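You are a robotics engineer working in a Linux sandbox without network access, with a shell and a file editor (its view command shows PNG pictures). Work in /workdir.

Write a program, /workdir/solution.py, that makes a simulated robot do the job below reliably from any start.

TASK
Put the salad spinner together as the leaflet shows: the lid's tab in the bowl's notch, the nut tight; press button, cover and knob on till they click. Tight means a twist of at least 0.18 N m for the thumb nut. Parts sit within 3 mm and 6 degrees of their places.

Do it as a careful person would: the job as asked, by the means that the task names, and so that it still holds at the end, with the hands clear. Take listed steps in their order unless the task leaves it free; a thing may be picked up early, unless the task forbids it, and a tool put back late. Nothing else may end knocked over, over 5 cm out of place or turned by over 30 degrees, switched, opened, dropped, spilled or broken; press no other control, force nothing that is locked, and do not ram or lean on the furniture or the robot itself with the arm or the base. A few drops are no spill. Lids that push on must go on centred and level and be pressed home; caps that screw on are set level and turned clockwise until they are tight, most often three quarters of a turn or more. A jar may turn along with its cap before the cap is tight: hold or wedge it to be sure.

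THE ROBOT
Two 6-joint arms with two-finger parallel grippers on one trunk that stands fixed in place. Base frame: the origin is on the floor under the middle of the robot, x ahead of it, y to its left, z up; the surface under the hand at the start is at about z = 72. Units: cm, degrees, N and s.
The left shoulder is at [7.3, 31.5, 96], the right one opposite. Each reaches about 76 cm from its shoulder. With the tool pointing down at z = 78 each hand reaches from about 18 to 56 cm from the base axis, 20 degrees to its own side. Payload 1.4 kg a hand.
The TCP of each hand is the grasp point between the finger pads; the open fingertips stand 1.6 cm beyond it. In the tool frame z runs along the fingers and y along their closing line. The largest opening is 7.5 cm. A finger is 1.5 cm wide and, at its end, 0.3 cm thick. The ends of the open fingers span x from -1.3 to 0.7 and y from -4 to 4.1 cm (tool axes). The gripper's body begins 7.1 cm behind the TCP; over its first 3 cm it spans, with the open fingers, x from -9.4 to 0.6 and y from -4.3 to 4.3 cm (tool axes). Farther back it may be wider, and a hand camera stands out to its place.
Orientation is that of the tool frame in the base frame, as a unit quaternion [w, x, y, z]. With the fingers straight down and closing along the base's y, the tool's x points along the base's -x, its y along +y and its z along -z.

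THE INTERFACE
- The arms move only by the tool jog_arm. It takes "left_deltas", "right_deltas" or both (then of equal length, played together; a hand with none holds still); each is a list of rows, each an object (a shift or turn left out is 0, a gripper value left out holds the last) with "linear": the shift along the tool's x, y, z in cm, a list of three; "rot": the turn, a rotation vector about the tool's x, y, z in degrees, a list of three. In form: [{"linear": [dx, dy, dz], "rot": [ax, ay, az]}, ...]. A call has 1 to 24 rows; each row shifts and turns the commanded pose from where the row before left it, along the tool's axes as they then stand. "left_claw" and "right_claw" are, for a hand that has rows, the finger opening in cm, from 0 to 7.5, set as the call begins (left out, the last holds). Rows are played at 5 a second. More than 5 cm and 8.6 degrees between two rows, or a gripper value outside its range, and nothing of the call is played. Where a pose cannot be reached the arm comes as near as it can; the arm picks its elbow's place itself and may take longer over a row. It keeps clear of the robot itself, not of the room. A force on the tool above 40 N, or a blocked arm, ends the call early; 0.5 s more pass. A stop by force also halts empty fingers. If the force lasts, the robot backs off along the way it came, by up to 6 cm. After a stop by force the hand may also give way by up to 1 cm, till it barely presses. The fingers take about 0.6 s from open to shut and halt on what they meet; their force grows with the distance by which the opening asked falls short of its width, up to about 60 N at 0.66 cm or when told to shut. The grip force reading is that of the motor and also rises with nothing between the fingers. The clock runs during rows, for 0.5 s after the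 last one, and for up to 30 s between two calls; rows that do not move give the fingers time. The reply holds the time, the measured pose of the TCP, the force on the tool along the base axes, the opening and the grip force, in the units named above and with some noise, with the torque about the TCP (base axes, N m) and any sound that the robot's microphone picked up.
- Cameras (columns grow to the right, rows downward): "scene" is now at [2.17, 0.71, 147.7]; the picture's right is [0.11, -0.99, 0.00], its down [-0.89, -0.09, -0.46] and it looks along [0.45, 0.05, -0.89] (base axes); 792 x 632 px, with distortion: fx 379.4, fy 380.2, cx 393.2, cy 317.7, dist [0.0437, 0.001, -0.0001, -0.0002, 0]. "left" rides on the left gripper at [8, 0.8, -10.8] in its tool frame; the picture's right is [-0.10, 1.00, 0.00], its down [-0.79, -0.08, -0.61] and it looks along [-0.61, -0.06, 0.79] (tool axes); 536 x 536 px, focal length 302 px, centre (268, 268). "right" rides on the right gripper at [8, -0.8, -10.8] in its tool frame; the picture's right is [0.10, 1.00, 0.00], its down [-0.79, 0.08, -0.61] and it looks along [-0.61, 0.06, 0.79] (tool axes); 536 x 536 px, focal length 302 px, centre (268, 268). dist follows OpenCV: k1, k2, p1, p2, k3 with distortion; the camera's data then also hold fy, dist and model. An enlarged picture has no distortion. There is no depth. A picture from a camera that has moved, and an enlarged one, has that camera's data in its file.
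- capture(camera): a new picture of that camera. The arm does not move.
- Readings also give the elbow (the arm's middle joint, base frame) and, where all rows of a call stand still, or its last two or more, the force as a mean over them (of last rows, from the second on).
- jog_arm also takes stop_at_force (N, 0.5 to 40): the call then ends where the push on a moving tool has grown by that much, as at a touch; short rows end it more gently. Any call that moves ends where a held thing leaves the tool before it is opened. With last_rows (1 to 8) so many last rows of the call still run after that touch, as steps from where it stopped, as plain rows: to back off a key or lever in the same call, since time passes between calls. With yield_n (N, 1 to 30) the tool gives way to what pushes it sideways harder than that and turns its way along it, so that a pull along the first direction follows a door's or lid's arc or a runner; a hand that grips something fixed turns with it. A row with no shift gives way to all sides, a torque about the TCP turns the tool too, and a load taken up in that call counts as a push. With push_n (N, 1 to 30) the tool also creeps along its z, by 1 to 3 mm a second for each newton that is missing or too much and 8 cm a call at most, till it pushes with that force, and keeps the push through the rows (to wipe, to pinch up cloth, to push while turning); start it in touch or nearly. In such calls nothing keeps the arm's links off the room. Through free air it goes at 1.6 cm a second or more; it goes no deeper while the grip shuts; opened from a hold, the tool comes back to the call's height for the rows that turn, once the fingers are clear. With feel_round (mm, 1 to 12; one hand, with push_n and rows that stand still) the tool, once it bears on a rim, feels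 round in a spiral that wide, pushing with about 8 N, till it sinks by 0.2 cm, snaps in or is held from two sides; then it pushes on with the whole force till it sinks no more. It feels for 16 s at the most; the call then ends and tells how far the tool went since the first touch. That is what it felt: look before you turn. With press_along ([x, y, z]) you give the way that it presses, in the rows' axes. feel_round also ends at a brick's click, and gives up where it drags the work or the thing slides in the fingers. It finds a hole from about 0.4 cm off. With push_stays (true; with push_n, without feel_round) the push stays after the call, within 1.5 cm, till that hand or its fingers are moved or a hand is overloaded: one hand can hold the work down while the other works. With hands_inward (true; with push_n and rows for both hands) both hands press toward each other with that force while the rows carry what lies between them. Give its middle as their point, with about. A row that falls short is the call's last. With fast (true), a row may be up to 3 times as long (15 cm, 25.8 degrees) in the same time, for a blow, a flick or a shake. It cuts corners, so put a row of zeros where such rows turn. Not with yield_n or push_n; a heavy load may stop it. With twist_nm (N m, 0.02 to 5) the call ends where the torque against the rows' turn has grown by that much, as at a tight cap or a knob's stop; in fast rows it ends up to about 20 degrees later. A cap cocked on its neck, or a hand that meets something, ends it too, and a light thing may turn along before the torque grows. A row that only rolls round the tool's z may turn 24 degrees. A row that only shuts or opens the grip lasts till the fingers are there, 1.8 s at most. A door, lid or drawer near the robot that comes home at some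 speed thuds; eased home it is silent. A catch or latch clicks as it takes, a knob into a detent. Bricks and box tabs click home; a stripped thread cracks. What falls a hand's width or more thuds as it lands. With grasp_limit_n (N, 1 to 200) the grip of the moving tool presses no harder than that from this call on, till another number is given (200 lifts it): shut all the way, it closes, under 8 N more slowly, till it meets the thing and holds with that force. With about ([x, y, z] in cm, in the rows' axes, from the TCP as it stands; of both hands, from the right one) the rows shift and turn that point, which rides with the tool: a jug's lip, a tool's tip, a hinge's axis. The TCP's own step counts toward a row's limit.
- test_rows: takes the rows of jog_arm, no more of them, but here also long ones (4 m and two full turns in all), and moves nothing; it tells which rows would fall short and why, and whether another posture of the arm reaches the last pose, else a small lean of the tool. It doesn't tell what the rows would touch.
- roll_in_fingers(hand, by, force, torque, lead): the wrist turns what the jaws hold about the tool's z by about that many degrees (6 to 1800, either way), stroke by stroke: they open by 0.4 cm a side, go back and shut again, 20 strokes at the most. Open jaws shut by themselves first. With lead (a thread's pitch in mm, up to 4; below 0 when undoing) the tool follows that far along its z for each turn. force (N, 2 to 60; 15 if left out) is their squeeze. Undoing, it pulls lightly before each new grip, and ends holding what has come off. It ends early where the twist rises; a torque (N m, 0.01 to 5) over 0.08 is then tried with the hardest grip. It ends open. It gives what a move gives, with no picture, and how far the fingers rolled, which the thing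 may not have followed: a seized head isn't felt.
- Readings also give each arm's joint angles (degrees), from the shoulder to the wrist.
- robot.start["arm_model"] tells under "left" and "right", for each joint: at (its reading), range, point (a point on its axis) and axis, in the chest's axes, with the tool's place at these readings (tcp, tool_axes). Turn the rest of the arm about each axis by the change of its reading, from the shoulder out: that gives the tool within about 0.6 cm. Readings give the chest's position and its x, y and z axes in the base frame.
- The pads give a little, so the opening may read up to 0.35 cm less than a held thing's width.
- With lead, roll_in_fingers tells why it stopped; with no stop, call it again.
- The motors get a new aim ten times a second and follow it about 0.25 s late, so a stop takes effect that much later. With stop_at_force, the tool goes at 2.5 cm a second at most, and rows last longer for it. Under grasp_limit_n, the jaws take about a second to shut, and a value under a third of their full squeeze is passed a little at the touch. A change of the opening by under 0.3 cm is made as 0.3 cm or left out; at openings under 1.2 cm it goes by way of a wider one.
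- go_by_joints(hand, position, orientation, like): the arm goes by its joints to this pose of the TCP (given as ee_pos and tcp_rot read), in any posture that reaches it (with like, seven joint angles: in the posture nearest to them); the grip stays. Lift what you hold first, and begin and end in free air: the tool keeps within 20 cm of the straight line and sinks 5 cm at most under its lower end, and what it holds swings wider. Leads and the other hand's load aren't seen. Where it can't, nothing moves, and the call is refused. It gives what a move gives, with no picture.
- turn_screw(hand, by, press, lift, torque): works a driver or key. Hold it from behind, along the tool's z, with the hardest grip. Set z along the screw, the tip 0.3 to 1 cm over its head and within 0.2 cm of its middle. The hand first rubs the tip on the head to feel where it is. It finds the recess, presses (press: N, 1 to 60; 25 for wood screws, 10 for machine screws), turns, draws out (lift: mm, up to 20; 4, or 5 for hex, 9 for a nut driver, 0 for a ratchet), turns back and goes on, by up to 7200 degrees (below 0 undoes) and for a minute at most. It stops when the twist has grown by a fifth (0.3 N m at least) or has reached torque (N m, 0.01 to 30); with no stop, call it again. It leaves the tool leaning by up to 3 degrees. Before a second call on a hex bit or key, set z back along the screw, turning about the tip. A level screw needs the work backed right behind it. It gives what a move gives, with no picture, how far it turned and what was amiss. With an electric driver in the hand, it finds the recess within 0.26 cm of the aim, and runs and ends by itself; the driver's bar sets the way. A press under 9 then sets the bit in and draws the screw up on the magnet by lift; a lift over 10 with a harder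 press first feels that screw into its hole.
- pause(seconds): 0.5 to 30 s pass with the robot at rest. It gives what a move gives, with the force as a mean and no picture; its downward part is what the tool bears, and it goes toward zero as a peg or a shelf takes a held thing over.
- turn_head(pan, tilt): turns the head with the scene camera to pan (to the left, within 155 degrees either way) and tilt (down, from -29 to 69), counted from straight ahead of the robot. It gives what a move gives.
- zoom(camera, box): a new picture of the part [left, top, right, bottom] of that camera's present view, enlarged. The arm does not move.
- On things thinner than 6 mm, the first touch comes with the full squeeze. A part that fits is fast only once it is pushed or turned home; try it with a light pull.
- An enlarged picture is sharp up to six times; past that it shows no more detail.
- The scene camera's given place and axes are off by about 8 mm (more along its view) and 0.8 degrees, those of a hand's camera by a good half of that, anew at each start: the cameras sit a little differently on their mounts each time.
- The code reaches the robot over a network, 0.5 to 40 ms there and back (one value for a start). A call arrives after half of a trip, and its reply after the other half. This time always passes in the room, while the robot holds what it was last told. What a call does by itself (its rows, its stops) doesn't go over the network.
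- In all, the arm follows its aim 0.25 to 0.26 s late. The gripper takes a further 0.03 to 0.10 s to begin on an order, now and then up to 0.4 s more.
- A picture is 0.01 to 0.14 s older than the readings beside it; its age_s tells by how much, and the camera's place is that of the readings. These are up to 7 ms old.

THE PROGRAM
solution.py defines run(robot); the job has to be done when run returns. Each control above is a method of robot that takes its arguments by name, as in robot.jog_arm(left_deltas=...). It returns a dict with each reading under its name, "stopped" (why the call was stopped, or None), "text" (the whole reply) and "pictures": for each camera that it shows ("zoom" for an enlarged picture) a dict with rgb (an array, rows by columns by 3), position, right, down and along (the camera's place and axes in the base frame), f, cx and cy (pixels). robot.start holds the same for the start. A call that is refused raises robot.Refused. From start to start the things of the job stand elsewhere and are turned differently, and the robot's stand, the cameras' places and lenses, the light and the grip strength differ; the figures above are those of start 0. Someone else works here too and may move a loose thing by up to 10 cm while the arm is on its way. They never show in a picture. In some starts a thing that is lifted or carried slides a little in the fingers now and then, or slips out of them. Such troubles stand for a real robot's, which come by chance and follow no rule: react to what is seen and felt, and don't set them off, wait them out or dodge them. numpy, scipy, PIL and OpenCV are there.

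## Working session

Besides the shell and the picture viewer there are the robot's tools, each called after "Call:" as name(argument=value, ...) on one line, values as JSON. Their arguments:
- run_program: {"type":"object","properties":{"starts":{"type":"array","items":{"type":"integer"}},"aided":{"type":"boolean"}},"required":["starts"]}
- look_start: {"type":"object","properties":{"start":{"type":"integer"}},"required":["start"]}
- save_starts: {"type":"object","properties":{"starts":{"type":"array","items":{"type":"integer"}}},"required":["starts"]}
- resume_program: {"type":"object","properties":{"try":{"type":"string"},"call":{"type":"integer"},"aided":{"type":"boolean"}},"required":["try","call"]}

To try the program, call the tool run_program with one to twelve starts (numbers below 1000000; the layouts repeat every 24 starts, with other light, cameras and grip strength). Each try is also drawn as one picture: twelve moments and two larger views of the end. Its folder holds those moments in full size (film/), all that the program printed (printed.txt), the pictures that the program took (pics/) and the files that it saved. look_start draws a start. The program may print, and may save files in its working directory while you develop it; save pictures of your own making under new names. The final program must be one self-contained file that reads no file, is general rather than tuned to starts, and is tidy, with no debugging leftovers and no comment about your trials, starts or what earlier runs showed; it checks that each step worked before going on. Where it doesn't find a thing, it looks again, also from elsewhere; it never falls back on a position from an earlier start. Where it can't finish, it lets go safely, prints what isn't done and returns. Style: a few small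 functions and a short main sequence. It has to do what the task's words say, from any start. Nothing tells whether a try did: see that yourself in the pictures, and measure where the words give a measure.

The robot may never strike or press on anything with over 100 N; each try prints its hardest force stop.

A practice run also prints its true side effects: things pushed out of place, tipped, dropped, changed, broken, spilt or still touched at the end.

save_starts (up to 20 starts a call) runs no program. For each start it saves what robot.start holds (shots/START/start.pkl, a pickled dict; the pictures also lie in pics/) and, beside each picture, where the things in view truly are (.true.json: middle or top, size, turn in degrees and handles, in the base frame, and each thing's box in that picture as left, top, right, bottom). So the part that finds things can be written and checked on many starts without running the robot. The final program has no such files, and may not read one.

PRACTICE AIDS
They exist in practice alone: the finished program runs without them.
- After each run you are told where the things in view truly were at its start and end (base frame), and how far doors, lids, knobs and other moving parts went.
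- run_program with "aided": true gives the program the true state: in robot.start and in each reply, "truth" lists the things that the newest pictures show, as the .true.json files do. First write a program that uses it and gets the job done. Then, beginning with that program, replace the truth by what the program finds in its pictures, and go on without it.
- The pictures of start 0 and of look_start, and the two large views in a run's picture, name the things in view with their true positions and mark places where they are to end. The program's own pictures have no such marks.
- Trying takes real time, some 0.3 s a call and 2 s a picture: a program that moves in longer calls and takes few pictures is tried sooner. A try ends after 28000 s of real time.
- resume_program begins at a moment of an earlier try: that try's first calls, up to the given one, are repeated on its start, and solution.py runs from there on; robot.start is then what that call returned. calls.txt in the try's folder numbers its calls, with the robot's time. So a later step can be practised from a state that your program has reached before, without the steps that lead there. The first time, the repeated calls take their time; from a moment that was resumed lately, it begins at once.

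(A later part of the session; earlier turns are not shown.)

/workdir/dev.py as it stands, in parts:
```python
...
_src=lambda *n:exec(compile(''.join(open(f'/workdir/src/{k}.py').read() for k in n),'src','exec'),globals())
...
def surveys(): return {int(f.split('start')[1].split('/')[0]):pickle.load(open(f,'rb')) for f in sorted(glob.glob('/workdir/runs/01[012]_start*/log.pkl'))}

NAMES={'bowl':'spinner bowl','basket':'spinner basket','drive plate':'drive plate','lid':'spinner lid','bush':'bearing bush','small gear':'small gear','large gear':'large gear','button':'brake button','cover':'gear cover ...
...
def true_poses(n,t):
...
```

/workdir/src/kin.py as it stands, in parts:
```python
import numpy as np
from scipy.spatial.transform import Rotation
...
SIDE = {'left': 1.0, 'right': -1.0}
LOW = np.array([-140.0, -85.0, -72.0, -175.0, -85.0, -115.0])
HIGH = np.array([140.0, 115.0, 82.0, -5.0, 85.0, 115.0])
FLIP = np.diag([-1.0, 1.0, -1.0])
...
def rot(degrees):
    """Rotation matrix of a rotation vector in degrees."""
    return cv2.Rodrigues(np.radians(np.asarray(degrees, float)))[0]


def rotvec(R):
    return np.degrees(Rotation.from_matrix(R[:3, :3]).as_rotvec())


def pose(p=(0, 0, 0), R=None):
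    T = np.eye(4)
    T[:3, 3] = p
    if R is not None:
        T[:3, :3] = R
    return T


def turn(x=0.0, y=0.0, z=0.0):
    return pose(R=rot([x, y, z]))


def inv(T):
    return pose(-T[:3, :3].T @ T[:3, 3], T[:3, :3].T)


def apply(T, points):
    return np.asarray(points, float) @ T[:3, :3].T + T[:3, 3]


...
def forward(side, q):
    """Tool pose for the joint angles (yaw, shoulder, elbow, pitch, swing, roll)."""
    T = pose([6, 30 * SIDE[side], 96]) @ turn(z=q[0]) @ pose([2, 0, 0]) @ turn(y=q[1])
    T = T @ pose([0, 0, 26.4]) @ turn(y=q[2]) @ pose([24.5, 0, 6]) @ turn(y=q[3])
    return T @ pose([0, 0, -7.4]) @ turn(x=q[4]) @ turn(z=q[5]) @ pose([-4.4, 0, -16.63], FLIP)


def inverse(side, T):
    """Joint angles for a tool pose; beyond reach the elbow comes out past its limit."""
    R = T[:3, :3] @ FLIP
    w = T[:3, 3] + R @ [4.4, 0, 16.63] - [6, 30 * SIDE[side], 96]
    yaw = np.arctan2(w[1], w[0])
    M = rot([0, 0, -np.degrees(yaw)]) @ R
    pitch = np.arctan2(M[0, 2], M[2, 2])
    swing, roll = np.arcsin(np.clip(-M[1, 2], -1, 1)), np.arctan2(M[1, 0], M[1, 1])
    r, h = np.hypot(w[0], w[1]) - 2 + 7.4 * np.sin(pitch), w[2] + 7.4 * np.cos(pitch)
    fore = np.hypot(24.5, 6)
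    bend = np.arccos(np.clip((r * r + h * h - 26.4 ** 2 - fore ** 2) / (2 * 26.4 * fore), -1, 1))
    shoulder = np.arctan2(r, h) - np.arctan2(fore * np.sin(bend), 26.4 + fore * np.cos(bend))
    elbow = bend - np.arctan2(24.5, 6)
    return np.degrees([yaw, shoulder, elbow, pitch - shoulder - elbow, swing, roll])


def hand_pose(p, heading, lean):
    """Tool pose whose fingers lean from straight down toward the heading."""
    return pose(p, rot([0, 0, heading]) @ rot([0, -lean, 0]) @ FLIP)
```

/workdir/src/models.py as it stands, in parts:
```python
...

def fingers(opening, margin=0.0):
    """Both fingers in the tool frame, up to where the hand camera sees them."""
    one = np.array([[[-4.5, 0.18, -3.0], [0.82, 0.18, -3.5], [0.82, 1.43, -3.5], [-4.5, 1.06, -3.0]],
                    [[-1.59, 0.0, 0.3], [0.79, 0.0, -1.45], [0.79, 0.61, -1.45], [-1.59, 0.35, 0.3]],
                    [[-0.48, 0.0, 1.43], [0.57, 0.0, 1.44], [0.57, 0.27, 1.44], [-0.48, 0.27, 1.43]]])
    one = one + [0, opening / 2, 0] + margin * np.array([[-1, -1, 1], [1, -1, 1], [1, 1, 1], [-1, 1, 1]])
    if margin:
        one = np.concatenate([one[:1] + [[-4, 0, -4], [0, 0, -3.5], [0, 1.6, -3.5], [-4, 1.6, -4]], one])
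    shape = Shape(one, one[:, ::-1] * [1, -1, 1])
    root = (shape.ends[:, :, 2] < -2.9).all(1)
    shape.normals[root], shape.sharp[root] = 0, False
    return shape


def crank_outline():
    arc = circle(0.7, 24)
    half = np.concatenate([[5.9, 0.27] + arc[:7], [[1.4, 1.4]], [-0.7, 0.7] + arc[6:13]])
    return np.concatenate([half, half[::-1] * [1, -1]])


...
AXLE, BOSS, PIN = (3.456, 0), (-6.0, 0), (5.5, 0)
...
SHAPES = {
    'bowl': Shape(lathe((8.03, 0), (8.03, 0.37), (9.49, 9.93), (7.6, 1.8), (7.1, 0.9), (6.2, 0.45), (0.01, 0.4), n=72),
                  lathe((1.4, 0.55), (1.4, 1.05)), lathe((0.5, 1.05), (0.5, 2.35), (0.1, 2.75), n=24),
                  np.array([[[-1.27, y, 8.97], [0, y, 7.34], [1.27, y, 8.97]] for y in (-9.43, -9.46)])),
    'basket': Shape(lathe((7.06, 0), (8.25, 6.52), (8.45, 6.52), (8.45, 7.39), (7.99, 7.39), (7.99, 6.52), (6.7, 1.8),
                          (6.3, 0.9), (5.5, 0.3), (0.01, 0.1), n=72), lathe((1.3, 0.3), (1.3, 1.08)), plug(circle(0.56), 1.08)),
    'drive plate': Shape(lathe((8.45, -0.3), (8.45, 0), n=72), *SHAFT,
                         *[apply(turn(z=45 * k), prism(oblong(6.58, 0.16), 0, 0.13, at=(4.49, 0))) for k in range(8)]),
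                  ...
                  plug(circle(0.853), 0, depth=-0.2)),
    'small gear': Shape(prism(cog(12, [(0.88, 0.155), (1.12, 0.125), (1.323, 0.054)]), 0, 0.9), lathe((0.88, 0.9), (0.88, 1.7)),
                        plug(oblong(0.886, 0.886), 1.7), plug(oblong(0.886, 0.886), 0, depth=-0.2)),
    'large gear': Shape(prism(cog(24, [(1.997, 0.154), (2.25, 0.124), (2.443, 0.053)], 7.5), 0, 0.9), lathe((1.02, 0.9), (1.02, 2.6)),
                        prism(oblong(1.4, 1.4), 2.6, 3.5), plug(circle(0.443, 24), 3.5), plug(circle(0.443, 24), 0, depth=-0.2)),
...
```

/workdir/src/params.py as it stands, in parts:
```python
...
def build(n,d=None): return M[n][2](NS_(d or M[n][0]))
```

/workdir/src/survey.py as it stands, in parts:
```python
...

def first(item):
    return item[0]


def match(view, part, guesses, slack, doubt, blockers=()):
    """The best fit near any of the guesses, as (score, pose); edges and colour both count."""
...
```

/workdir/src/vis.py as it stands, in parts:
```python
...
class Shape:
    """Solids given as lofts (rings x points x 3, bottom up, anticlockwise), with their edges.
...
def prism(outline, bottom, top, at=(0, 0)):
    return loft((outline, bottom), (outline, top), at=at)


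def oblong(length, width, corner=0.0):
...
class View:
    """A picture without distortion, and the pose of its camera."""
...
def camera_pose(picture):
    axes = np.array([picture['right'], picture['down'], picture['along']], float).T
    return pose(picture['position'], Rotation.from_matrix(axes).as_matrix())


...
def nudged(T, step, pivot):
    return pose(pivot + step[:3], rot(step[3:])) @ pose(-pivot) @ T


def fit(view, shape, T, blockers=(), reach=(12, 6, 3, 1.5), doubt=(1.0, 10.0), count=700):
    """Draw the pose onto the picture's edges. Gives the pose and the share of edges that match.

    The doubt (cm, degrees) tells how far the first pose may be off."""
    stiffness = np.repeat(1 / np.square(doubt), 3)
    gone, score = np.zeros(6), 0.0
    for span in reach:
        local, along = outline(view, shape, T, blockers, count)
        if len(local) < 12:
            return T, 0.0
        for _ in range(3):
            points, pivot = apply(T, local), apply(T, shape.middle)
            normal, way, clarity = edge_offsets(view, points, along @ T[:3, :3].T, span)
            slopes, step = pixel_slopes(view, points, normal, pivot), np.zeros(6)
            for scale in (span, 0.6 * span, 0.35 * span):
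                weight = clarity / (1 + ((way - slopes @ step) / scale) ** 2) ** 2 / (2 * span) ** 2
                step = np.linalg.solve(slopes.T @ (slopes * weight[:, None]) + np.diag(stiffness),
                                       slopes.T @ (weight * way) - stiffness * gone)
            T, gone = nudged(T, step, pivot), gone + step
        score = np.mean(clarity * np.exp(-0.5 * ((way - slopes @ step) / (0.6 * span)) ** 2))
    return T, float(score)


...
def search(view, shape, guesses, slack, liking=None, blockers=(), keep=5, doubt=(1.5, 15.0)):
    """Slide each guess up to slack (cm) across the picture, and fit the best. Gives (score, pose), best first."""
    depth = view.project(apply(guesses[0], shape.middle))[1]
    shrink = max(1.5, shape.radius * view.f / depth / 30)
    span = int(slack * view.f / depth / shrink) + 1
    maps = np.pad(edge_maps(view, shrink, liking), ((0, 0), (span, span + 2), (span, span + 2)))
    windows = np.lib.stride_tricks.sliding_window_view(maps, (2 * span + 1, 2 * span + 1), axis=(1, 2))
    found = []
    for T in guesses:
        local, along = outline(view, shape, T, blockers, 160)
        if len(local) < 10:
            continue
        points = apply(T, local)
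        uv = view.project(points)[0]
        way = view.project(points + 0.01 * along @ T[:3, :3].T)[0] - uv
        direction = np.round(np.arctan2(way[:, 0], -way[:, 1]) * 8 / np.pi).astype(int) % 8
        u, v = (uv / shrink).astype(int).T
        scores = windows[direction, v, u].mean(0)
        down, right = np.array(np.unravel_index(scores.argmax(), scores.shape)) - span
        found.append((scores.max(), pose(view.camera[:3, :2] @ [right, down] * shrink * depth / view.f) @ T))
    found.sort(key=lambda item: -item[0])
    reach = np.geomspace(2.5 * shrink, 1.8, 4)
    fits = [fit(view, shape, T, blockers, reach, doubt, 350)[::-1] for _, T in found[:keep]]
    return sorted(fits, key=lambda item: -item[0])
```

```bash
cd /workdir
python - <<'EOF'
s=open('/workdir/src/kin.py').read()
i=s.index('def inverse'); j=s.index('def hand_pose')
s=s[:i]+'''def inverse(side, T):
    """Joint angles for a tool pose, or for many; beyond reach the elbow comes out past its limit."""
    R = T[..., :3, :3] @ FLIP
    x, y, z = np.moveaxis(T[..., :3, 3] + R @ [4.4, 0, 16.63] - [6, 30 * SIDE[side], 96], -1, 0)
    yaw = np.arctan2(y, x)
    c, s = np.cos(yaw)[..., None], np.sin(yaw)[..., None]
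    ahead, across = c * R[..., 0, :] + s * R[..., 1, :], c * R[..., 1, :] - s * R[..., 0, :]
    pitch = np.arctan2(ahead[..., 2], R[..., 2, 2])
    swing, roll = np.arcsin(np.clip(-across[..., 2], -1, 1)), np.arctan2(across[..., 0], across[..., 1])
    r, h = np.hypot(x, y) - 2 + 7.4 * np.sin(pitch), z + 7.4 * np.cos(pitch)
    fore = np.hypot(24.5, 6)
    bend = np.arccos(np.clip((r * r + h * h - 26.4 ** 2 - fore ** 2) / (2 * 26.4 * fore), -1, 1))
    shoulder = np.arctan2(r, h) - np.arctan2(fore * np.sin(bend), 26.4 + fore * np.cos(bend))
    elbow = bend - np.arctan2(24.5, 6)
    return np.degrees(np.stack([yaw, shoulder, elbow, pitch - shoulder - elbow, swing, roll], -1))


'''+s[j:]
s+='''

def rise(height):
    return pose([0, 0, height])


def twist(A, B, point=(0, 0, 0)):
    """Shift of a point, and turn, in base axes, that take pose A to pose B."""
    return np.r_[apply(B, point) - apply(A, point), rotvec(B[:3, :3] @ A[:3, :3].T)]


def tilt(T):
    return np.degrees(np.arccos(np.clip(T[2, 2], -1, 1)))


def yaw_of(T):
    return np.degrees(np.arctan2(T[1, 0] - T[0, 1], T[0, 0] + T[1, 1]))


def first(item):
    return item[0]
'''
open('/workdir/src/kin.py','w').write(s)
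s=open('/workdir/src/survey.py').read()
s=s.replace('''def first(item):
    return item[0]


''','')
open('/workdir/src/survey.py','w').write(s)
s=open('/workdir/src/vis.py').read()
s=s.replace("    stiffness = np.repeat(1 / np.square(doubt), 3)","    stiffness = np.repeat(1 / np.square(doubt), 6 // len(doubt))")
s=s.replace("The doubt (cm, degrees) tells how far the first pose may be off.","The doubt (cm and degrees, or one for each base axis) tells how far the first pose may be off.")
s=s.replace("    found.sort(key=lambda item: -item[0])","    found.sort(key=first, reverse=True)").replace("sorted(fits, key=lambda item: -item[0])","sorted(fits, key=first, reverse=True)")
open('/workdir/src/vis.py','w').write(s)
s=open('/workdir/src/models.py').read()
i=s.index('def fingers'); j=s.index('def crank_outline')
s=s[:i]+'''FINGER = np.array([[[-8.5, 0.18, -7.0], [0.82, 0.18, -7.0], [0.82, 3.0, -7.0], [-8.5, 2.6, -7.0]],
                   [[-4.5, 0.18, -3.0], [0.82, 0.18, -3.5], [0.82, 1.43, -3.5], [-4.5, 1.06, -3.0]],
                   [[-1.59, 0.0, 0.3], [0.79, 0.0, -1.45], [0.79, 0.61, -1.45], [-1.59, 0.35, 0.3]],
                   [[-0.48, 0.0, 1.43], [0.57, 0.0, 1.44], [0.57, 0.27, 1.44], [-0.48, 0.27, 1.43]]])


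def fingertips(opening):
    """The ends of both fingers in the tool frame, as the hand camera sees them."""
    one = FINGER[1:] + [0, opening / 2, 0]
    shape = Shape(one, one[:, ::-1] * [1, -1, 1])
    root = (shape.ends[:, :, 2] < -2.9).all(1)
    shape.normals[root], shape.sharp[root] = 0, False
    return shape


def hand_shape(opening, margin):
    """Fingers, body and camera of a hand, for what they hide."""
    one = FINGER + [0, opening / 2, 0] + margin * np.array([[-1, -1, 1], [1, -1, 1], [1, 1, 1], [-1, 1, 1]])
    return Shape(one, one[:, ::-1] * [1, -1, 1], prism(oblong(10, 9), -26, -7.1, at=(-4.4, 0)))


'''+s[j:]
open('/workdir/src/models.py','w').write(s)
EOF
cat > src/arm.py <<'EOF'


# ---------------------------------------------------------------- cameras and arms

class Camera:
    def __init__(self, robot, name, picture):
        self.robot, self.name = robot, name
        self.f, self.centre = picture['f'], np.array([picture['cx'], picture['cy']])
        self.size = np.array(picture['rgb'].shape[1::-1])

    def look(self, place, points, margin):
        """The view from this pose, enlarged on the points with a margin in cm."""
        points = np.reshape(apply(inv(place), points), (-1, 3))
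        depth = np.maximum(points[:, 2:], 3)
        uv, pad = points[:, :2] / depth * self.f + self.centre, margin * self.f / depth
        low, high = np.clip((uv - pad).min(0), 0, self.size), np.clip((uv + pad).max(0), 0, self.size)
        half = self.size * np.clip(((high - low) / self.size).max(), 1 / 6, 0.99) / 2
        middle = np.clip((low + high) / 2, half, self.size - half)
        box = [int(round(v)) for v in np.r_[middle - half, middle + half]]
        return View(self.robot.zoom(camera=self.name, box=box)['pictures']['zoom'], place)


class Head:
    """The scene camera, turned to the table once and for all. Its frame, made level, is the world's."""

    def __init__(self, robot):
        robot.turn_head(pan=0, tilt=57)
        picture = robot.capture(camera='scene')['pictures']['scene']
        self.camera, self.pose = Camera(robot, 'scene', picture), camera_pose(picture)

    def look(self, points=((28, 64, TABLE), (28, -64, TABLE), (80, 0, TABLE)), margin=0.0):
        return self.camera.look(self.pose, points, margin)


class Arm:
    """One arm. It learns how its joints' readings are off, and by how much friction leaves them behind their aims."""
    JERK = np.array([0.25, 0.12, 0.3, 0.12, 0.08, 0.15])
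    SUBSETS = [np.array([(k >> j) & 1 for j in range(6)], bool) for k in range(1, 64)]

    def __init__(self, robot, side):
        self.robot, self.side = robot, side
        self.camera = Camera(robot, side, robot.start['pictures'][side])
        self.rising = np.array([0.5, 0.9, 0.7, 1.1, 0.7, 0.7])
        self.falling = np.array([-0.5, -1.2, -0.8, -1.1, -0.7, -0.7])
        self.offsets = np.zeros(9)
        self.doubt = np.diag(np.square([1.5, 1.0, 1.5, 3.0, 2.5, 2.0, 1.5, 1.5, 0.6]))
        self.read(robot.start)
        self.aim = self.pose
        self.lens = inv(self.pose) @ camera_pose(robot.start['pictures'][side])
        self.held = None

    def place(self, q):
        return pose(self.offsets[6:]) @ forward(self.side, q + self.offsets[:6])

    def joints(self, T):
        return inverse(self.side, pose(-self.offsets[6:]) @ T) - self.offsets[:6]

    def jacobian(self, point=(0, 0, 0)):
        return np.array([twist(self.pose, self.place(self.q + 0.1 * e), point) * 10 for e in np.eye(6)]).T

    def read(self, reply):
        self.reply = reply
        w, x, y, z = reply[self.side + '_tcp_rot']
        self.q = inverse(self.side, pose(reply[self.side + '_ee_pos'], Rotation.from_quat([x, y, z, w]).as_matrix()))
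        self.pose = self.place(self.q)
        self.opening = reply[self.side + '_grip_width']
        return reply

    def learn(self, seen, known):
        """Correct the offsets from a thing of known pose as the hand camera shows it; its turn about the upright is left out."""
        point = apply(inv(self.pose), seen[:3, 3])
        J = np.c_[self.jacobian(point), np.eye(6)[:, :3]][:5]
        error = np.r_[known[:3, 3] - seen[:3, 3], np.degrees(np.cross(seen[:3, 2], known[:3, 2]))[:2]]
        self.doubt += np.diag(np.square([0.15] * 6 + [0.05] * 3))
        gain = self.doubt @ J.T @ np.linalg.inv(J @ self.doubt @ J.T + np.diag(np.square([0.1, 0.1, 0.1, 0.2, 0.2])))
        self.offsets += gain @ error
        self.doubt -= gain @ J @ self.doubt
        self.pose = self.place(self.q)

    def play(self, aims, claw=None, **options):
        """Send joint aims as rows; gives why the arm was stopped, if it was."""
        rows = []
        for q in aims:
            T = forward(self.side, q)
            step = inv(self.aim) @ T
            shift, spin = step[:3, 3], rotvec(step)
            n = int(max(np.linalg.norm(shift) / 4.5, np.linalg.norm(spin) / 8)) + 1
            rows += [{'linear': (rot(-spin * k / n) @ shift / n).tolist(), 'rot': (spin / n).tolist()} for k in range(n)]
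            self.aim = T
        if claw is not None:
            options[self.side + '_claw'] = float(np.clip(claw, 0, 7.5))
        for k in range(0, len(rows), 24):
            reply = self.read(self.robot.jog_arm(**{self.side + '_deltas': rows[k:k + 24]}, **options))
            dbg_reply(self, reply)
            if reply['stopped']:
                self.aim = forward(self.side, self.q)
                return reply['stopped']
        return None

    def lead(self, motion):
        """The lag to expect in joints that move by this much; a joint at rest is aimed at mid-play."""
        return (self.rising + self.falling) / 2 + np.clip(motion / 0.03, -1, 1) * (self.rising - self.falling) / 2

    def step(self, motion, learn=True):
        """Move the joints by a little, and learn their lag from how far they went."""
        before, aim = self.q, self.q + motion + self.lead(motion)
        self.play([aim, aim])
        short = np.clip(before + motion - self.q, -0.5, 0.5)
        stuck = np.abs(self.q - before) < 0.08
        change = np.where(stuck, short + 0.08 * np.sign(motion), 0.5 * short) * learn
        self.rising = np.clip(self.rising + change * (motion > 0), -0.5, 2.5)
        self.falling = np.clip(self.falling + change * (motion < 0), -3.5, 0.5)
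        dbg('      step', motion, 'went', self.q - before, level=2)

    def settle(self, target, tolerance, point=(0, 0, 0), tries=6, learn=True):
        """Bring a tool point within the tolerance (base axes) of the target, by the steadiest joints."""
        tolerance = np.asarray(tolerance, float)
        for _ in range(tries):
            error = twist(self.pose, target, point) / tolerance
            if np.abs(error).max() < 1:
                return True
            J = self.jacobian(point) / tolerance[:, None]
            options = []
            for use in self.SUBSETS:
                motion = np.zeros(6)
                motion[use] = np.linalg.solve(J[:, use].T @ J[:, use] + 0.02 * np.eye(use.sum()), J[:, use].T @ error)
                options.append((np.sum((J @ motion - error) ** 2) + np.sum((J * self.JERK * use) ** 2), motion))
            self.step(np.clip(self.q + min(options, key=first)[1], LOW - 2, HIGH + 2) - self.q, learn)
        return False

    def go(self, *targets, pace=3.0, **options):
        """Through the poses in turn, by joint steps of about the pace in cm."""
        q, aims, lead = self.q, [], self.lead(np.zeros(6))
        for T in targets:
            goal = np.clip(self.joints(T), LOW, HIGH)
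            way = twist(self.place(q), self.place(goal))
            length = max(np.linalg.norm(way[:3]), np.linalg.norm(way[3:]) / 2.2)
            if length > 0.05:
                n = int(length / pace) + 2
                shares = (1 - np.cos(np.arange(1, n + 1) * np.pi / n)) / 4 + np.arange(1, n + 1) / n / 2
                aims += [q + (goal - q) * share + self.lead(goal - q) for share in shares]
                q = goal
        aims = aims or [q + lead]
        return self.play(aims + aims[-1:], **options)

    def slide(self, target, pace=1.0, **options):
        """To the target along a straight line."""
        way = twist(self.pose, target)
        n = int(np.linalg.norm(way[:3]) / pace) + 1
        path = [self.q] + [np.clip(self.joints(nudged(self.pose, way * (k + 1) / n, self.pose[:3, 3])), LOW, HIGH) for k in range(n)]
        aims = [q + self.lead(q - before) for before, q in zip(path, path[1:])]
        return self.play(aims + aims[-1:], **options)

    def grip(self, opening, rows=5, **options):
        return self.play([self.q + self.lead(np.zeros(6))] * rows, claw=opening, **options)

    def look(self, points, margin):
        return self.camera.look(self.pose @ self.lens, points, margin)

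    def blocker(self, margin=0.08):
        return hand_shape(self.opening, margin), self.pose
EOF
cat > src/plan.py <<'EOF'


# ---------------------------------------------------------------- choosing how to take a part

def solids(things):
    """Each loft of the (shape, pose, wall) things as a box with round corners; with a wall, as a tube."""
    frames, sizes = [], []
    for shape, T, wall in things:
        for points in (piece.reshape(-1, 3) for piece in shape.lofts):
            middle, half = (points.max(0) + points.min(0)) / 2, np.ptp(points, axis=0) / 2
            corner = (half[:2].sum() - np.abs(points - middle)[:, :2].sum(1).max()) / (2 - np.sqrt(2))
            frames.append(inv(T @ pose(middle)))
            sizes.append([*half, min(corner, *half[:2]), wall or 99])
    return np.array(frames), np.array(sizes)


def hand_points(opening):
    """Points on the hand and on its camera's line of sight, each with the room it needs."""
    shares = np.r_[0:2:0.2, 2:3.01:0.125]
    rings = np.array([np.interp(shares, range(4), column) for column in FINGER.reshape(4, -1).T]).T.reshape(-1, 4, 3)
    one = np.concatenate([rings[:, a] + (rings[:, b] - rings[:, a]) * s for a, b in ((0, 1), (3, 2)) for s in np.linspace(0, 1, 4)])
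    one = np.c_[one + [0, opening / 2, 0], 0.1 + 0.1 * np.maximum(-one[:, 2], 0)]
    body = [[x, y, z, 1.5] for x in (-9.4, -6, -2.7, 0.6) for y in (-4.3, -1.5, 1.5, 4.3) for z in (-7.5, -11, -15)]
    camera = [[8.5, 0, -11.4, 3.1], [4, 0, -10.5, 2.0], *([8 * s, 0, -10.8 * s, 0.2] for s in (0.35, 0.5, 0.65, 0.8))]
    return np.concatenate([one, one * [1, -1, 1, 1], body, camera])


def room(T, hand, obstacles, floor):
    """How far the hand, in this pose, stays clear of the obstacles and of the floor."""
    points, need = apply(T, hand[:, :3]), hand[:, 3]
    frames, sizes = obstacles
    near = np.linalg.norm(frames[:, :3] @ T[:, 3], axis=1) < np.linalg.norm(sizes[:, :3], axis=1) + 20
    frames, sizes = frames[near], sizes[near, None]
    d = np.abs(points @ frames[:, :3, :3].transpose(0, 2, 1) + frames[:, None, :3, 3]) - sizes[..., :3]
    flat = d[..., :2] + sizes[..., 3:4]
    side = np.linalg.norm(np.maximum(flat, 0), axis=2) + np.minimum(flat.max(2), 0) - sizes[..., 3]
    side = np.maximum(side, -side - sizes[..., 4])
    distance = np.hypot(np.maximum(side, 0), np.maximum(d[..., 2], 0)) + np.minimum(np.maximum(side, d[..., 2]), 0)
    ground = points[:, 2] - np.where(need > 1.4, BOARD, floor)
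    return (np.minimum(distance.min(0, initial=99), ground) - need).min()


def strain(q):
    """How awkward these joint angles are; endless near their limits."""
    cost = (q[..., 4] / 45) ** 2 + (q[..., 5] / 65) ** 2 + (np.maximum(-30 - q[..., 2], 0) / 16) ** 2
    return np.where(((q > LOW + 6) & (q < HIGH - 6)).all(-1), cost, np.inf)


class Move:
    """A way to take a part from where it lies to a goal."""

    def __init__(self, cost, arm, grip, width, goal):
        self.cost, self.arm, self.grip, self.width, self.goal = cost, arm, grip, width, goal


def best_move(arms, part, start, goals, obstacles, on_table=False):
    """The least awkward move with room for the hand at both ends, or None."""
    grips, widths, costs = part.grips
    own = [(part.shape, start, None)] * (part.name != 'basket')
    at_start, at_goal = solids(obstacles + own), solids(obstacles)
    floor = apply(start, part.shape.points)[:, 2].min()
    if min(abs(tilt(start) - flat) for flat in (0, 180, *part.lying)) > 4:
        floor += 0.6
    options = []
    for arm in arms:
        here = costs + strain(arm.joints(start @ grips)) + 9 * np.maximum(0.8 + (start @ grips)[:, 2, 2], 0) ** 2
        usable = np.nonzero(np.isfinite(here) & ((start @ grips)[:, 2, 2] < -0.3))[0]
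        ends = np.array(goals)[:, None] @ grips[usable]
        there = strain(arm.joints(ends)) + 9 * np.maximum(0.8 + ends[..., 2, 2], 0) ** 2
        options += [(here[usable[k]] + there[g, k], arm, usable[k], g) for g, k in zip(*np.nonzero(np.isfinite(there)))]
    options.sort(key=first)
    known = {}

    def clear(T, opening, things, ground):
        key = (np.round(T, 2) + 0.0).tobytes(), opening, id(things)
        if key not in known:
            known[key] = room(T, hand_points_at(opening), things, ground)
        return known[key]

    best = None
    for cost, arm, k, g in options:
        if best and cost > best.cost:
            break
        taking = clear(start @ grips[k], min(widths[k] + 1.4, 7.5), at_start, floor)
        if taking < 0:
            continue
        leaving = 1.0 if part.name == 'basket' and not on_table else clear(
            rise(0.1 if on_table else part.drop) @ goals[g] @ grips[k], widths[k] + 0.7, at_goal, TABLE)
        if leaving < 0:
            continue
        cost += 3 * max(0.15 - taking, 0) + 3 * max(0.15 - leaving, 0)
        if not best or cost < best.cost:
            best = Move(cost, arm, grips[k], widths[k], goals[g])
    return best


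hand_points_at = functools.lru_cache(None)(hand_points)
EOF
cat > src/parts.py <<'EOF'


TABLE, BOARD = 72.0, 72.8
# Windows of hue, saturation and brightness (as a multiple of the picture's median).
COLOURS = {'white': ((-99, 199), (-1, 55), (1.12, 9)), 'black': ((-99, 199), (-1, 100), (0, 0.58)),
           'green': ((35, 68), (100, 999), (0.3, 9)), 'yellow': ((17.5, 30), (165, 999), (0.4, 9)),
           'orange': ((7, 16.5), (172, 999), (0.5, 9)), 'red': ((-8, 6), (140, 999), (0.4, 9))}
SPOKES = {'drive plate': 8, 'small gear': 12, 'large gear': 24}
# Turns after which a part looks nearly, but not quite, the same.
TWINS = {'drive plate': (0, 45), 'lid': (0, -8, 8), 'small gear': (0, 30, 60), 'large gear': range(0, 90, 15), 'cover': (0, 180)}
ROUND = range(0, 360, 15)
LID_TOP = 10.3


class Part:
    """What is known of a part.

    blob: core radius, outer radius and height of its patch of colour; period: the turn that leaves it unchanged (0 if round);
    leaning, lying: the tilts at which it may be found on an edge or on its side;
    holds: (point where the fingertips may cross it, headings of the hand, width), best first;
    seat: its origin in the bowl's frame; gates: heights over the seat where it must be centred, and how well;
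    drop: how far over the seat it may be let go."""

    def __init__(self, name, colour=None, blob=None, period=0, leaning=(), lying=(), holds=(), seat=None, gates=(), drop=0.1):
        self.name, self.shape, self.colour, self.blob = name, SHAPES[name], colour, blob
        self.period, self.leaning, self.lying = period, leaning, lying
        self.seat, self.gates, self.drop = seat, gates, drop
        self.big = self.shape.radius > 6
        self.pose, self.placed = None, False
        grips = [(pose(point) @ hand_pose((0, 0, 0), heading, lean) @ pose([-0.2, 0, max(abs(lean) - 45, 0) / 50 - 1.44]),
                  width, 0.6 * point_rank) for point_rank, (points, headings, width) in enumerate(holds)
                 for point, heading in zip(np.broadcast_to(points, (len(headings), 3)), headings) for lean in range(-180, 180, 5)]
        self.grips = [np.array(column) for column in zip(*grips)]

    def attitudes(self):
        """The ways it may be turned as it lies about."""
        spins = np.arange(3) * 120 / SPOKES[self.name] if self.name in SPOKES else np.arange(0, self.period or 1, 15)
        flat = [turn(y=angle) @ turn(z=spin) for angle in ([0] if self.big else [0, 180]) for spin in spins]
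        leaning = [turn(z=a) @ turn(y=angle) @ turn(z=spin - a) for angle in self.leaning
                   for a in range(0, 360, 60 if angle < 25 else 30) for spin in spins]
        lying = [turn(z=a) @ turn(y=angle) @ turn(z=spin) for angle in self.lying
                 for a in range(0, 360, 30) for spin in (spins if self.period < 360 else (0, 90, 180, 270))]
        return flat + leaning + lying

    def odds(self, T):
        """Parts mostly stand upright."""
        return 1.0 if tilt(T) < 4 or self.name == 'knob' else 0.85 if self.name == 'crank' and tilt(T) > 40 else 0.96


def make_parts():
    """The parts in the leaflet's order."""
    rim = [[apply(turn(z=a), (0, y, z)) for a in ROUND for y in (8.22, -8.22)] for z in (6.45, 6.7)]
    parts = [
        Part('bowl'),
        Part('basket', 'green', (7.0, 15.0, 4.0), holds=[(points, np.repeat(ROUND, 2), 0.46) for points in rim],
             seat=(0, 0, 1.05), gates=[(9.5, 0.5), (2.2, 0.15)], drop=1.0),
        Part('drive plate', 'white', (7.0, 13.0, 1.7), 90,
             holds=[((0, 0, 1.0), ROUND, 1.54), ((0, 0, 1.7), ROUND, 1.54), ((0, 0, 2.9), ROUND, 0.8)],
             seat=(0, 0, 8.75), gates=[(2.6, 0.25), (1.1, 0.1)]),
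        Part('lid', 'white', (8.0, 14.0, 1.8), 360,
             holds=[((*AXLE, 2.0), ROUND, 0.76), ((*AXLE, 3.2), ROUND, 0.76), ((*BOSS, 0.5), ROUND, 3.0)],
             seat=(0, 0, LID_TOP), gates=[(3.8, 0.25), (1.1, 0.1)]),
        Part('bush', 'black', (1.7, 3.5, 1.2), 0, (20, 40), (90,), [((0, 0, 0.7), ROUND, 3.2), ((0, 0, 0.95), ROUND, 3.2)],
             seat=(0, 0, LID_TOP - 0.6), gates=[(3.5, 0.15), (2.0, 0.06)], drop=0.3),
        Part('small gear', 'yellow', (1.3, 3.0, 1.2), 90, (20, 38), (70, 112),
             [((0, 0, 0.42), ROUND, 2.6), ((0, 0, 0.6), ROUND, 2.6), ((0, 0, 1.15), ROUND, 1.76)],
             seat=(0, 0, LID_TOP + 1.1), gates=[(1.65, 0.04)], drop=0.2),
        Part('large gear', 'orange', (2.5, 5.0, 1.5), 90, (17,), (120,), [((0, 0, 1.4), ROUND, 2.04), ((0, 0, 1.9), ROUND, 2.04)],
             seat=(*AXLE, LID_TOP + 0.85), gates=[(4.9, 0.06)], drop=0.2),
        Part('button', 'red', (1.6, 3.5, 1.6), 0, (30, 100), (73,), [((0, 0, 1.45), ROUND, 2.8), ((0, 0, 0.8), ROUND, 2.8)],
             seat=(*BOSS, LID_TOP + 0.2), gates=[(1.5, 0.07)], drop=0.6),
        Part('cover', 'green', (4.0, 8.0, 2.5), 360, (9,), (90,), [((0, 0, 1.5), (0, 180), 5.8), ((0, 0, 2.1), (0, 180), 5.8)],
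             seat=(AXLE[0] - 1.41, 0, LID_TOP), gates=[(5.8, 0.4), (2.9, 0.15), (1.7, 0.08)], drop=0.3),
        Part('crank', 'white', (2.2, 6.0, 1.2), 360, (18,), (90, 163), [((0.6, 0, 0.42), (0, 180), 2.8), ((0.6, 0, 0.6), (0, 180), 2.8)],
             seat=(*AXLE, LID_TOP + 3.47), gates=[(2.3, 0.15), (1.15, 0.04)], drop=0.2),
        Part('nut', 'black', (1.5, 3.5, 1.2), 0, (18, 35), (90,), [((0, 0, 0.45), ROUND, 2.6), ((0, 0, 0.7), ROUND, 2.6)],
             seat=(*AXLE, LID_TOP + 4.37), gates=[(1.4, 0.06)], drop=0.8),
        Part('knob', 'green', (1.6, 3.8, 1.7), 0, (60, 110), (86,), [((0, 0, 1.2), ROUND, 2.4), ((0, 0, 1.8), ROUND, 2.4)],
             seat=(AXLE[0] + PIN[0], 0, LID_TOP + 4.37), gates=[(2.0, 0.06)], drop=0.6)]
    return {part.name: part for part in parts}
EOF
sed -i 's/^import numpy as np/import functools\n\nimport cv2\nimport numpy as np/; 3,6{/^import cv2$/d}' src/kin.py; head -8 src/kin.py
cat > an8.py <<'EOF'
from dev import *
import dev; dev._src('models','parts','survey','arm','plan'); from dev import *
S=surveys(); K={**pickle.load(open('v/keep0.pkl','rb')),**pickle.load(open('v/keep12.pkl','rb'))}
class A(Arm):
    def __init__(s,side): s.side=side; s.offsets=np.zeros(9)
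arms=[A('left'),A('right')]; P=make_parts(); STAND=(Shape(prism(oblong(46,96),80,90,at=(-7.5,0))),np.eye(4),None)
def desc(m,start):
    if not m: return '--'
    G=start@m.grip; return '%s%d/%d:%.0f'%(m.arm.side[0],np.degrees(np.arccos(-G[2,2]))*np.sign(-G[2,0]),np.degrees(np.arccos(-m.grip[2,2])),m.cost)
t0=time.time()
for k in sorted(S):
    for n,p in P.items():
        t=S[k]['truth'][NAMES[n]]; T=K[k,n][0].copy(); mid=apply(T,p.shape.middle if n!='crank' else (2.6,0,1.3))
        if n=='bowl': p.pose=pose([55,round((T[1,3]-3)/5)*5+3,72])@turn(z=-90)
        elif not t['tilt']: p.pose=true_poses(n,t)[0]
        else: p.pose=pose(t['centre']-mid)@T
    line=''
    for n,p in list(P.items())[1:]:
        obs=[(q.shape,q.pose,0.5 if q.name in('bowl','basket') else None) for q in P.values() if q is not p]+[STAND]
        seat=P['bowl'].pose@pose(p.seat); goals=[seat@turn(z=a) for a in range(0,360,30 if n=='drive plate' else p.period or 15)]
        m=best_move(arms,p,p.pose,goals,obs); line+='%-11s'%desc(m,p.pose); p.pose=seat
    print('%2d y%3d'%(k,P['bowl'].pose[1,3]),line)
print(time.time()-t0)
EOF
python an8.py
```

```text
import functools

import cv2
import numpy as np
from scipy.spatial.transform import Rotation

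UP = np.array([0.0, 0.0, 1.0])
SIDE = {'left': 1.0, 'right': -1.0}
 0 y  8 r40/40:0   r40/40:0   l29/29:0   l30/29:0   l25/25:0   l29/29:0   l-31/45:1  l45/45:4   --         r40/40:0   l38/50:5   
 1 y  3 r35/35:0   r35/35:0   l35/35:0   l29/29:0   l29/29:0   l35/35:0   l25/25:0   l45/45:3   r45/45:7   r35/35:0   --         
 2 y  3 r35/35:0   r35/35:0   l35/35:0   l6/25:4    l48/29:2   l46/35:0   l25/25:0   --         r45/45:4   r35/35:0   l-29/59:2  
 3 y -2 r25/25:0   r29/29:0   l40/40:0   l35/35:0   l-27/50:6  r40/40:0   l30/29:0   r-30/29:4  r-25/25:5  r29/29:0   --         
 4 y -7 r25/25:0   r35/35:0   l45/45:0   l40/40:0   l40/40:0   r40/40:0   l35/35:0   r-19/19:3  --         r25/25:0   l3/90:10   
 5 y  3 r35/35:0   r35/35:0   l35/35:0   l10/25:4   l3/29:1    l49/35:0   l25/25:0   l45/45:3   --         r35/35:0   l-32/54:3  
 6 y -2 r25/25:0   r30/29:0   l40/40:0   l35/35:0   l8/35:1    l46/35:1   l30/29:0   r-25/29:4  r-25/25:4  r29/29:0   --         
 7 y-12 r19/19:0   r19/19:0   r50/50:1   r35/35:0   r35/35:0   r45/45:1   l40/40:0   r-17/14:3  r-14/14:3  r46/14:2   --         
 8 y-12 r19/19:0   r50/50:1   l54/54:2   r40/40:1   r20/19:0   l50/50:2   l40/40:0   --         r-14/14:3  r25/25:0   --         
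 9 y  8 r40/40:0   r40/40:0   l29/29:0   l30/29:0   l-3/25:1   l45/29:0   l20/20:0   l40/40:3   --         r40/40:0   l9/95:11   
10 y -2 r25/25:0   r35/35:0   l40/40:0   r-10/25:5  l35/35:0   l40/40:0   --         l51/50:6   r45/45:4   r29/29:0   --         
11 y -2 r25/25:0   r35/35:0   l40/40:0   l35/35:0   l35/35:0   l40/40:0   l29/29:0   r40/40:5   r-25/25:5  r30/29:0   l-37/50:3  
12 y  8 r40/40:0   r40/40:0   l29/29:0   l34/29:1   --         l29/29:0   l20/20:0   l-29/29:4  r45/45:10  r40/40:0   --         
13 y -2 r25/25:0   r40/40:0   l40/40:0   l35/35:0   l35/35:0   l34/40:0   l29/29:0   r-33/29:5  r-25/25:4  r-3/35:3   l2/90:8    
14 y-12 r19/19:0   r29/29:0   r45/45:0   l45/45:1   r20/19:0   r40/40:0   l40/40:0   r-17/25:2  r30/29:3   r25/25:0   l3/90:8    
15 y-12 r19/19:0   r35/35:0   r45/45:0   r22/19:4   r35/35:1   l50/50:2   --         r-21/19:3  r-14/14:4  r25/25:0   --         
16 y  3 r35/35:0   r35/35:0   l35/35:0   l29/29:0   l29/29:0   l35/35:0   l25/25:0   l46/45:4   r45/45:3   r35/35:0   l-27/59:3  
17 y -2 r25/25:0   r40/40:0   l40/40:0   l35/35:0   l35/35:0   l40/40:0   l29/29:0   r47/40:4   r-25/25:5  r0/35:4    --         
18 y -2 r25/25:0   r35/35:0   l40/40:0   l35/35:0   l-18/50:6  l40/40:0   l29/29:0   r40/40:4   r47/40:5   r30/29:0   --         
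19 y -7 r25/25:0   r25/25:0   l50/50:2   --         r35/35:0   l45/45:0   l-33/40:1  r38/35:4   r-19/19:4  r-1/29:3   --         
20 y -7 r30/30:0   r50/50:2   l45/45:0   l40/40:0   l40/40:0   r40/29:0   l35/35:0   r-40/40:6  --         r-3/29:3   l-32/54:3  
21 y  8 r40/40:0   r40/40:0   l29/29:0   l30/29:0   l25/25:0   l29/29:0   l19/19:0   l-25/25:4  --         r40/40:0   l-32/54:4  
22 y  3 r35/35:0   r35/35:0   l35/35:0   l-4/29:1   l29/29:0   l35/35:0   l25/25:0   r50/50:3   r45/45:7   r-13/40:4  l-23/65:8  
23 y  3 r35/35:0   r35/35:0   l35/35:0   l5/25:4    l30/29:0   l47/35:0   l25/25:0   --         --         r35/35:0   l-21/65:4  
8.450069189071655
```

```bash
cd /workdir && ls && wc -l src/*.py
```

```text
an1.py
an2.py
an3.py
an4.py
an5.py
an6.py
an7.py
an8.py
calib.py
calib2.py
calib3.py
calib_f.py
dev.py
mont.py
pics
plot.py
runs
shots
solution.py
src
start0
v
  161 src/arm.py
   13 src/exp1.py
   32 src/exp2.py
   12 src/exp3.py
   25 src/exp4.py
   16 src/exp5.py
   22 src/exp_base.py
   99 src/kin.py
   65 src/models.py
   26 src/params.py
   80 src/parts.py
   97 src/plan.py
  113 src/survey.py
  235 src/vis.py
  996 total
```

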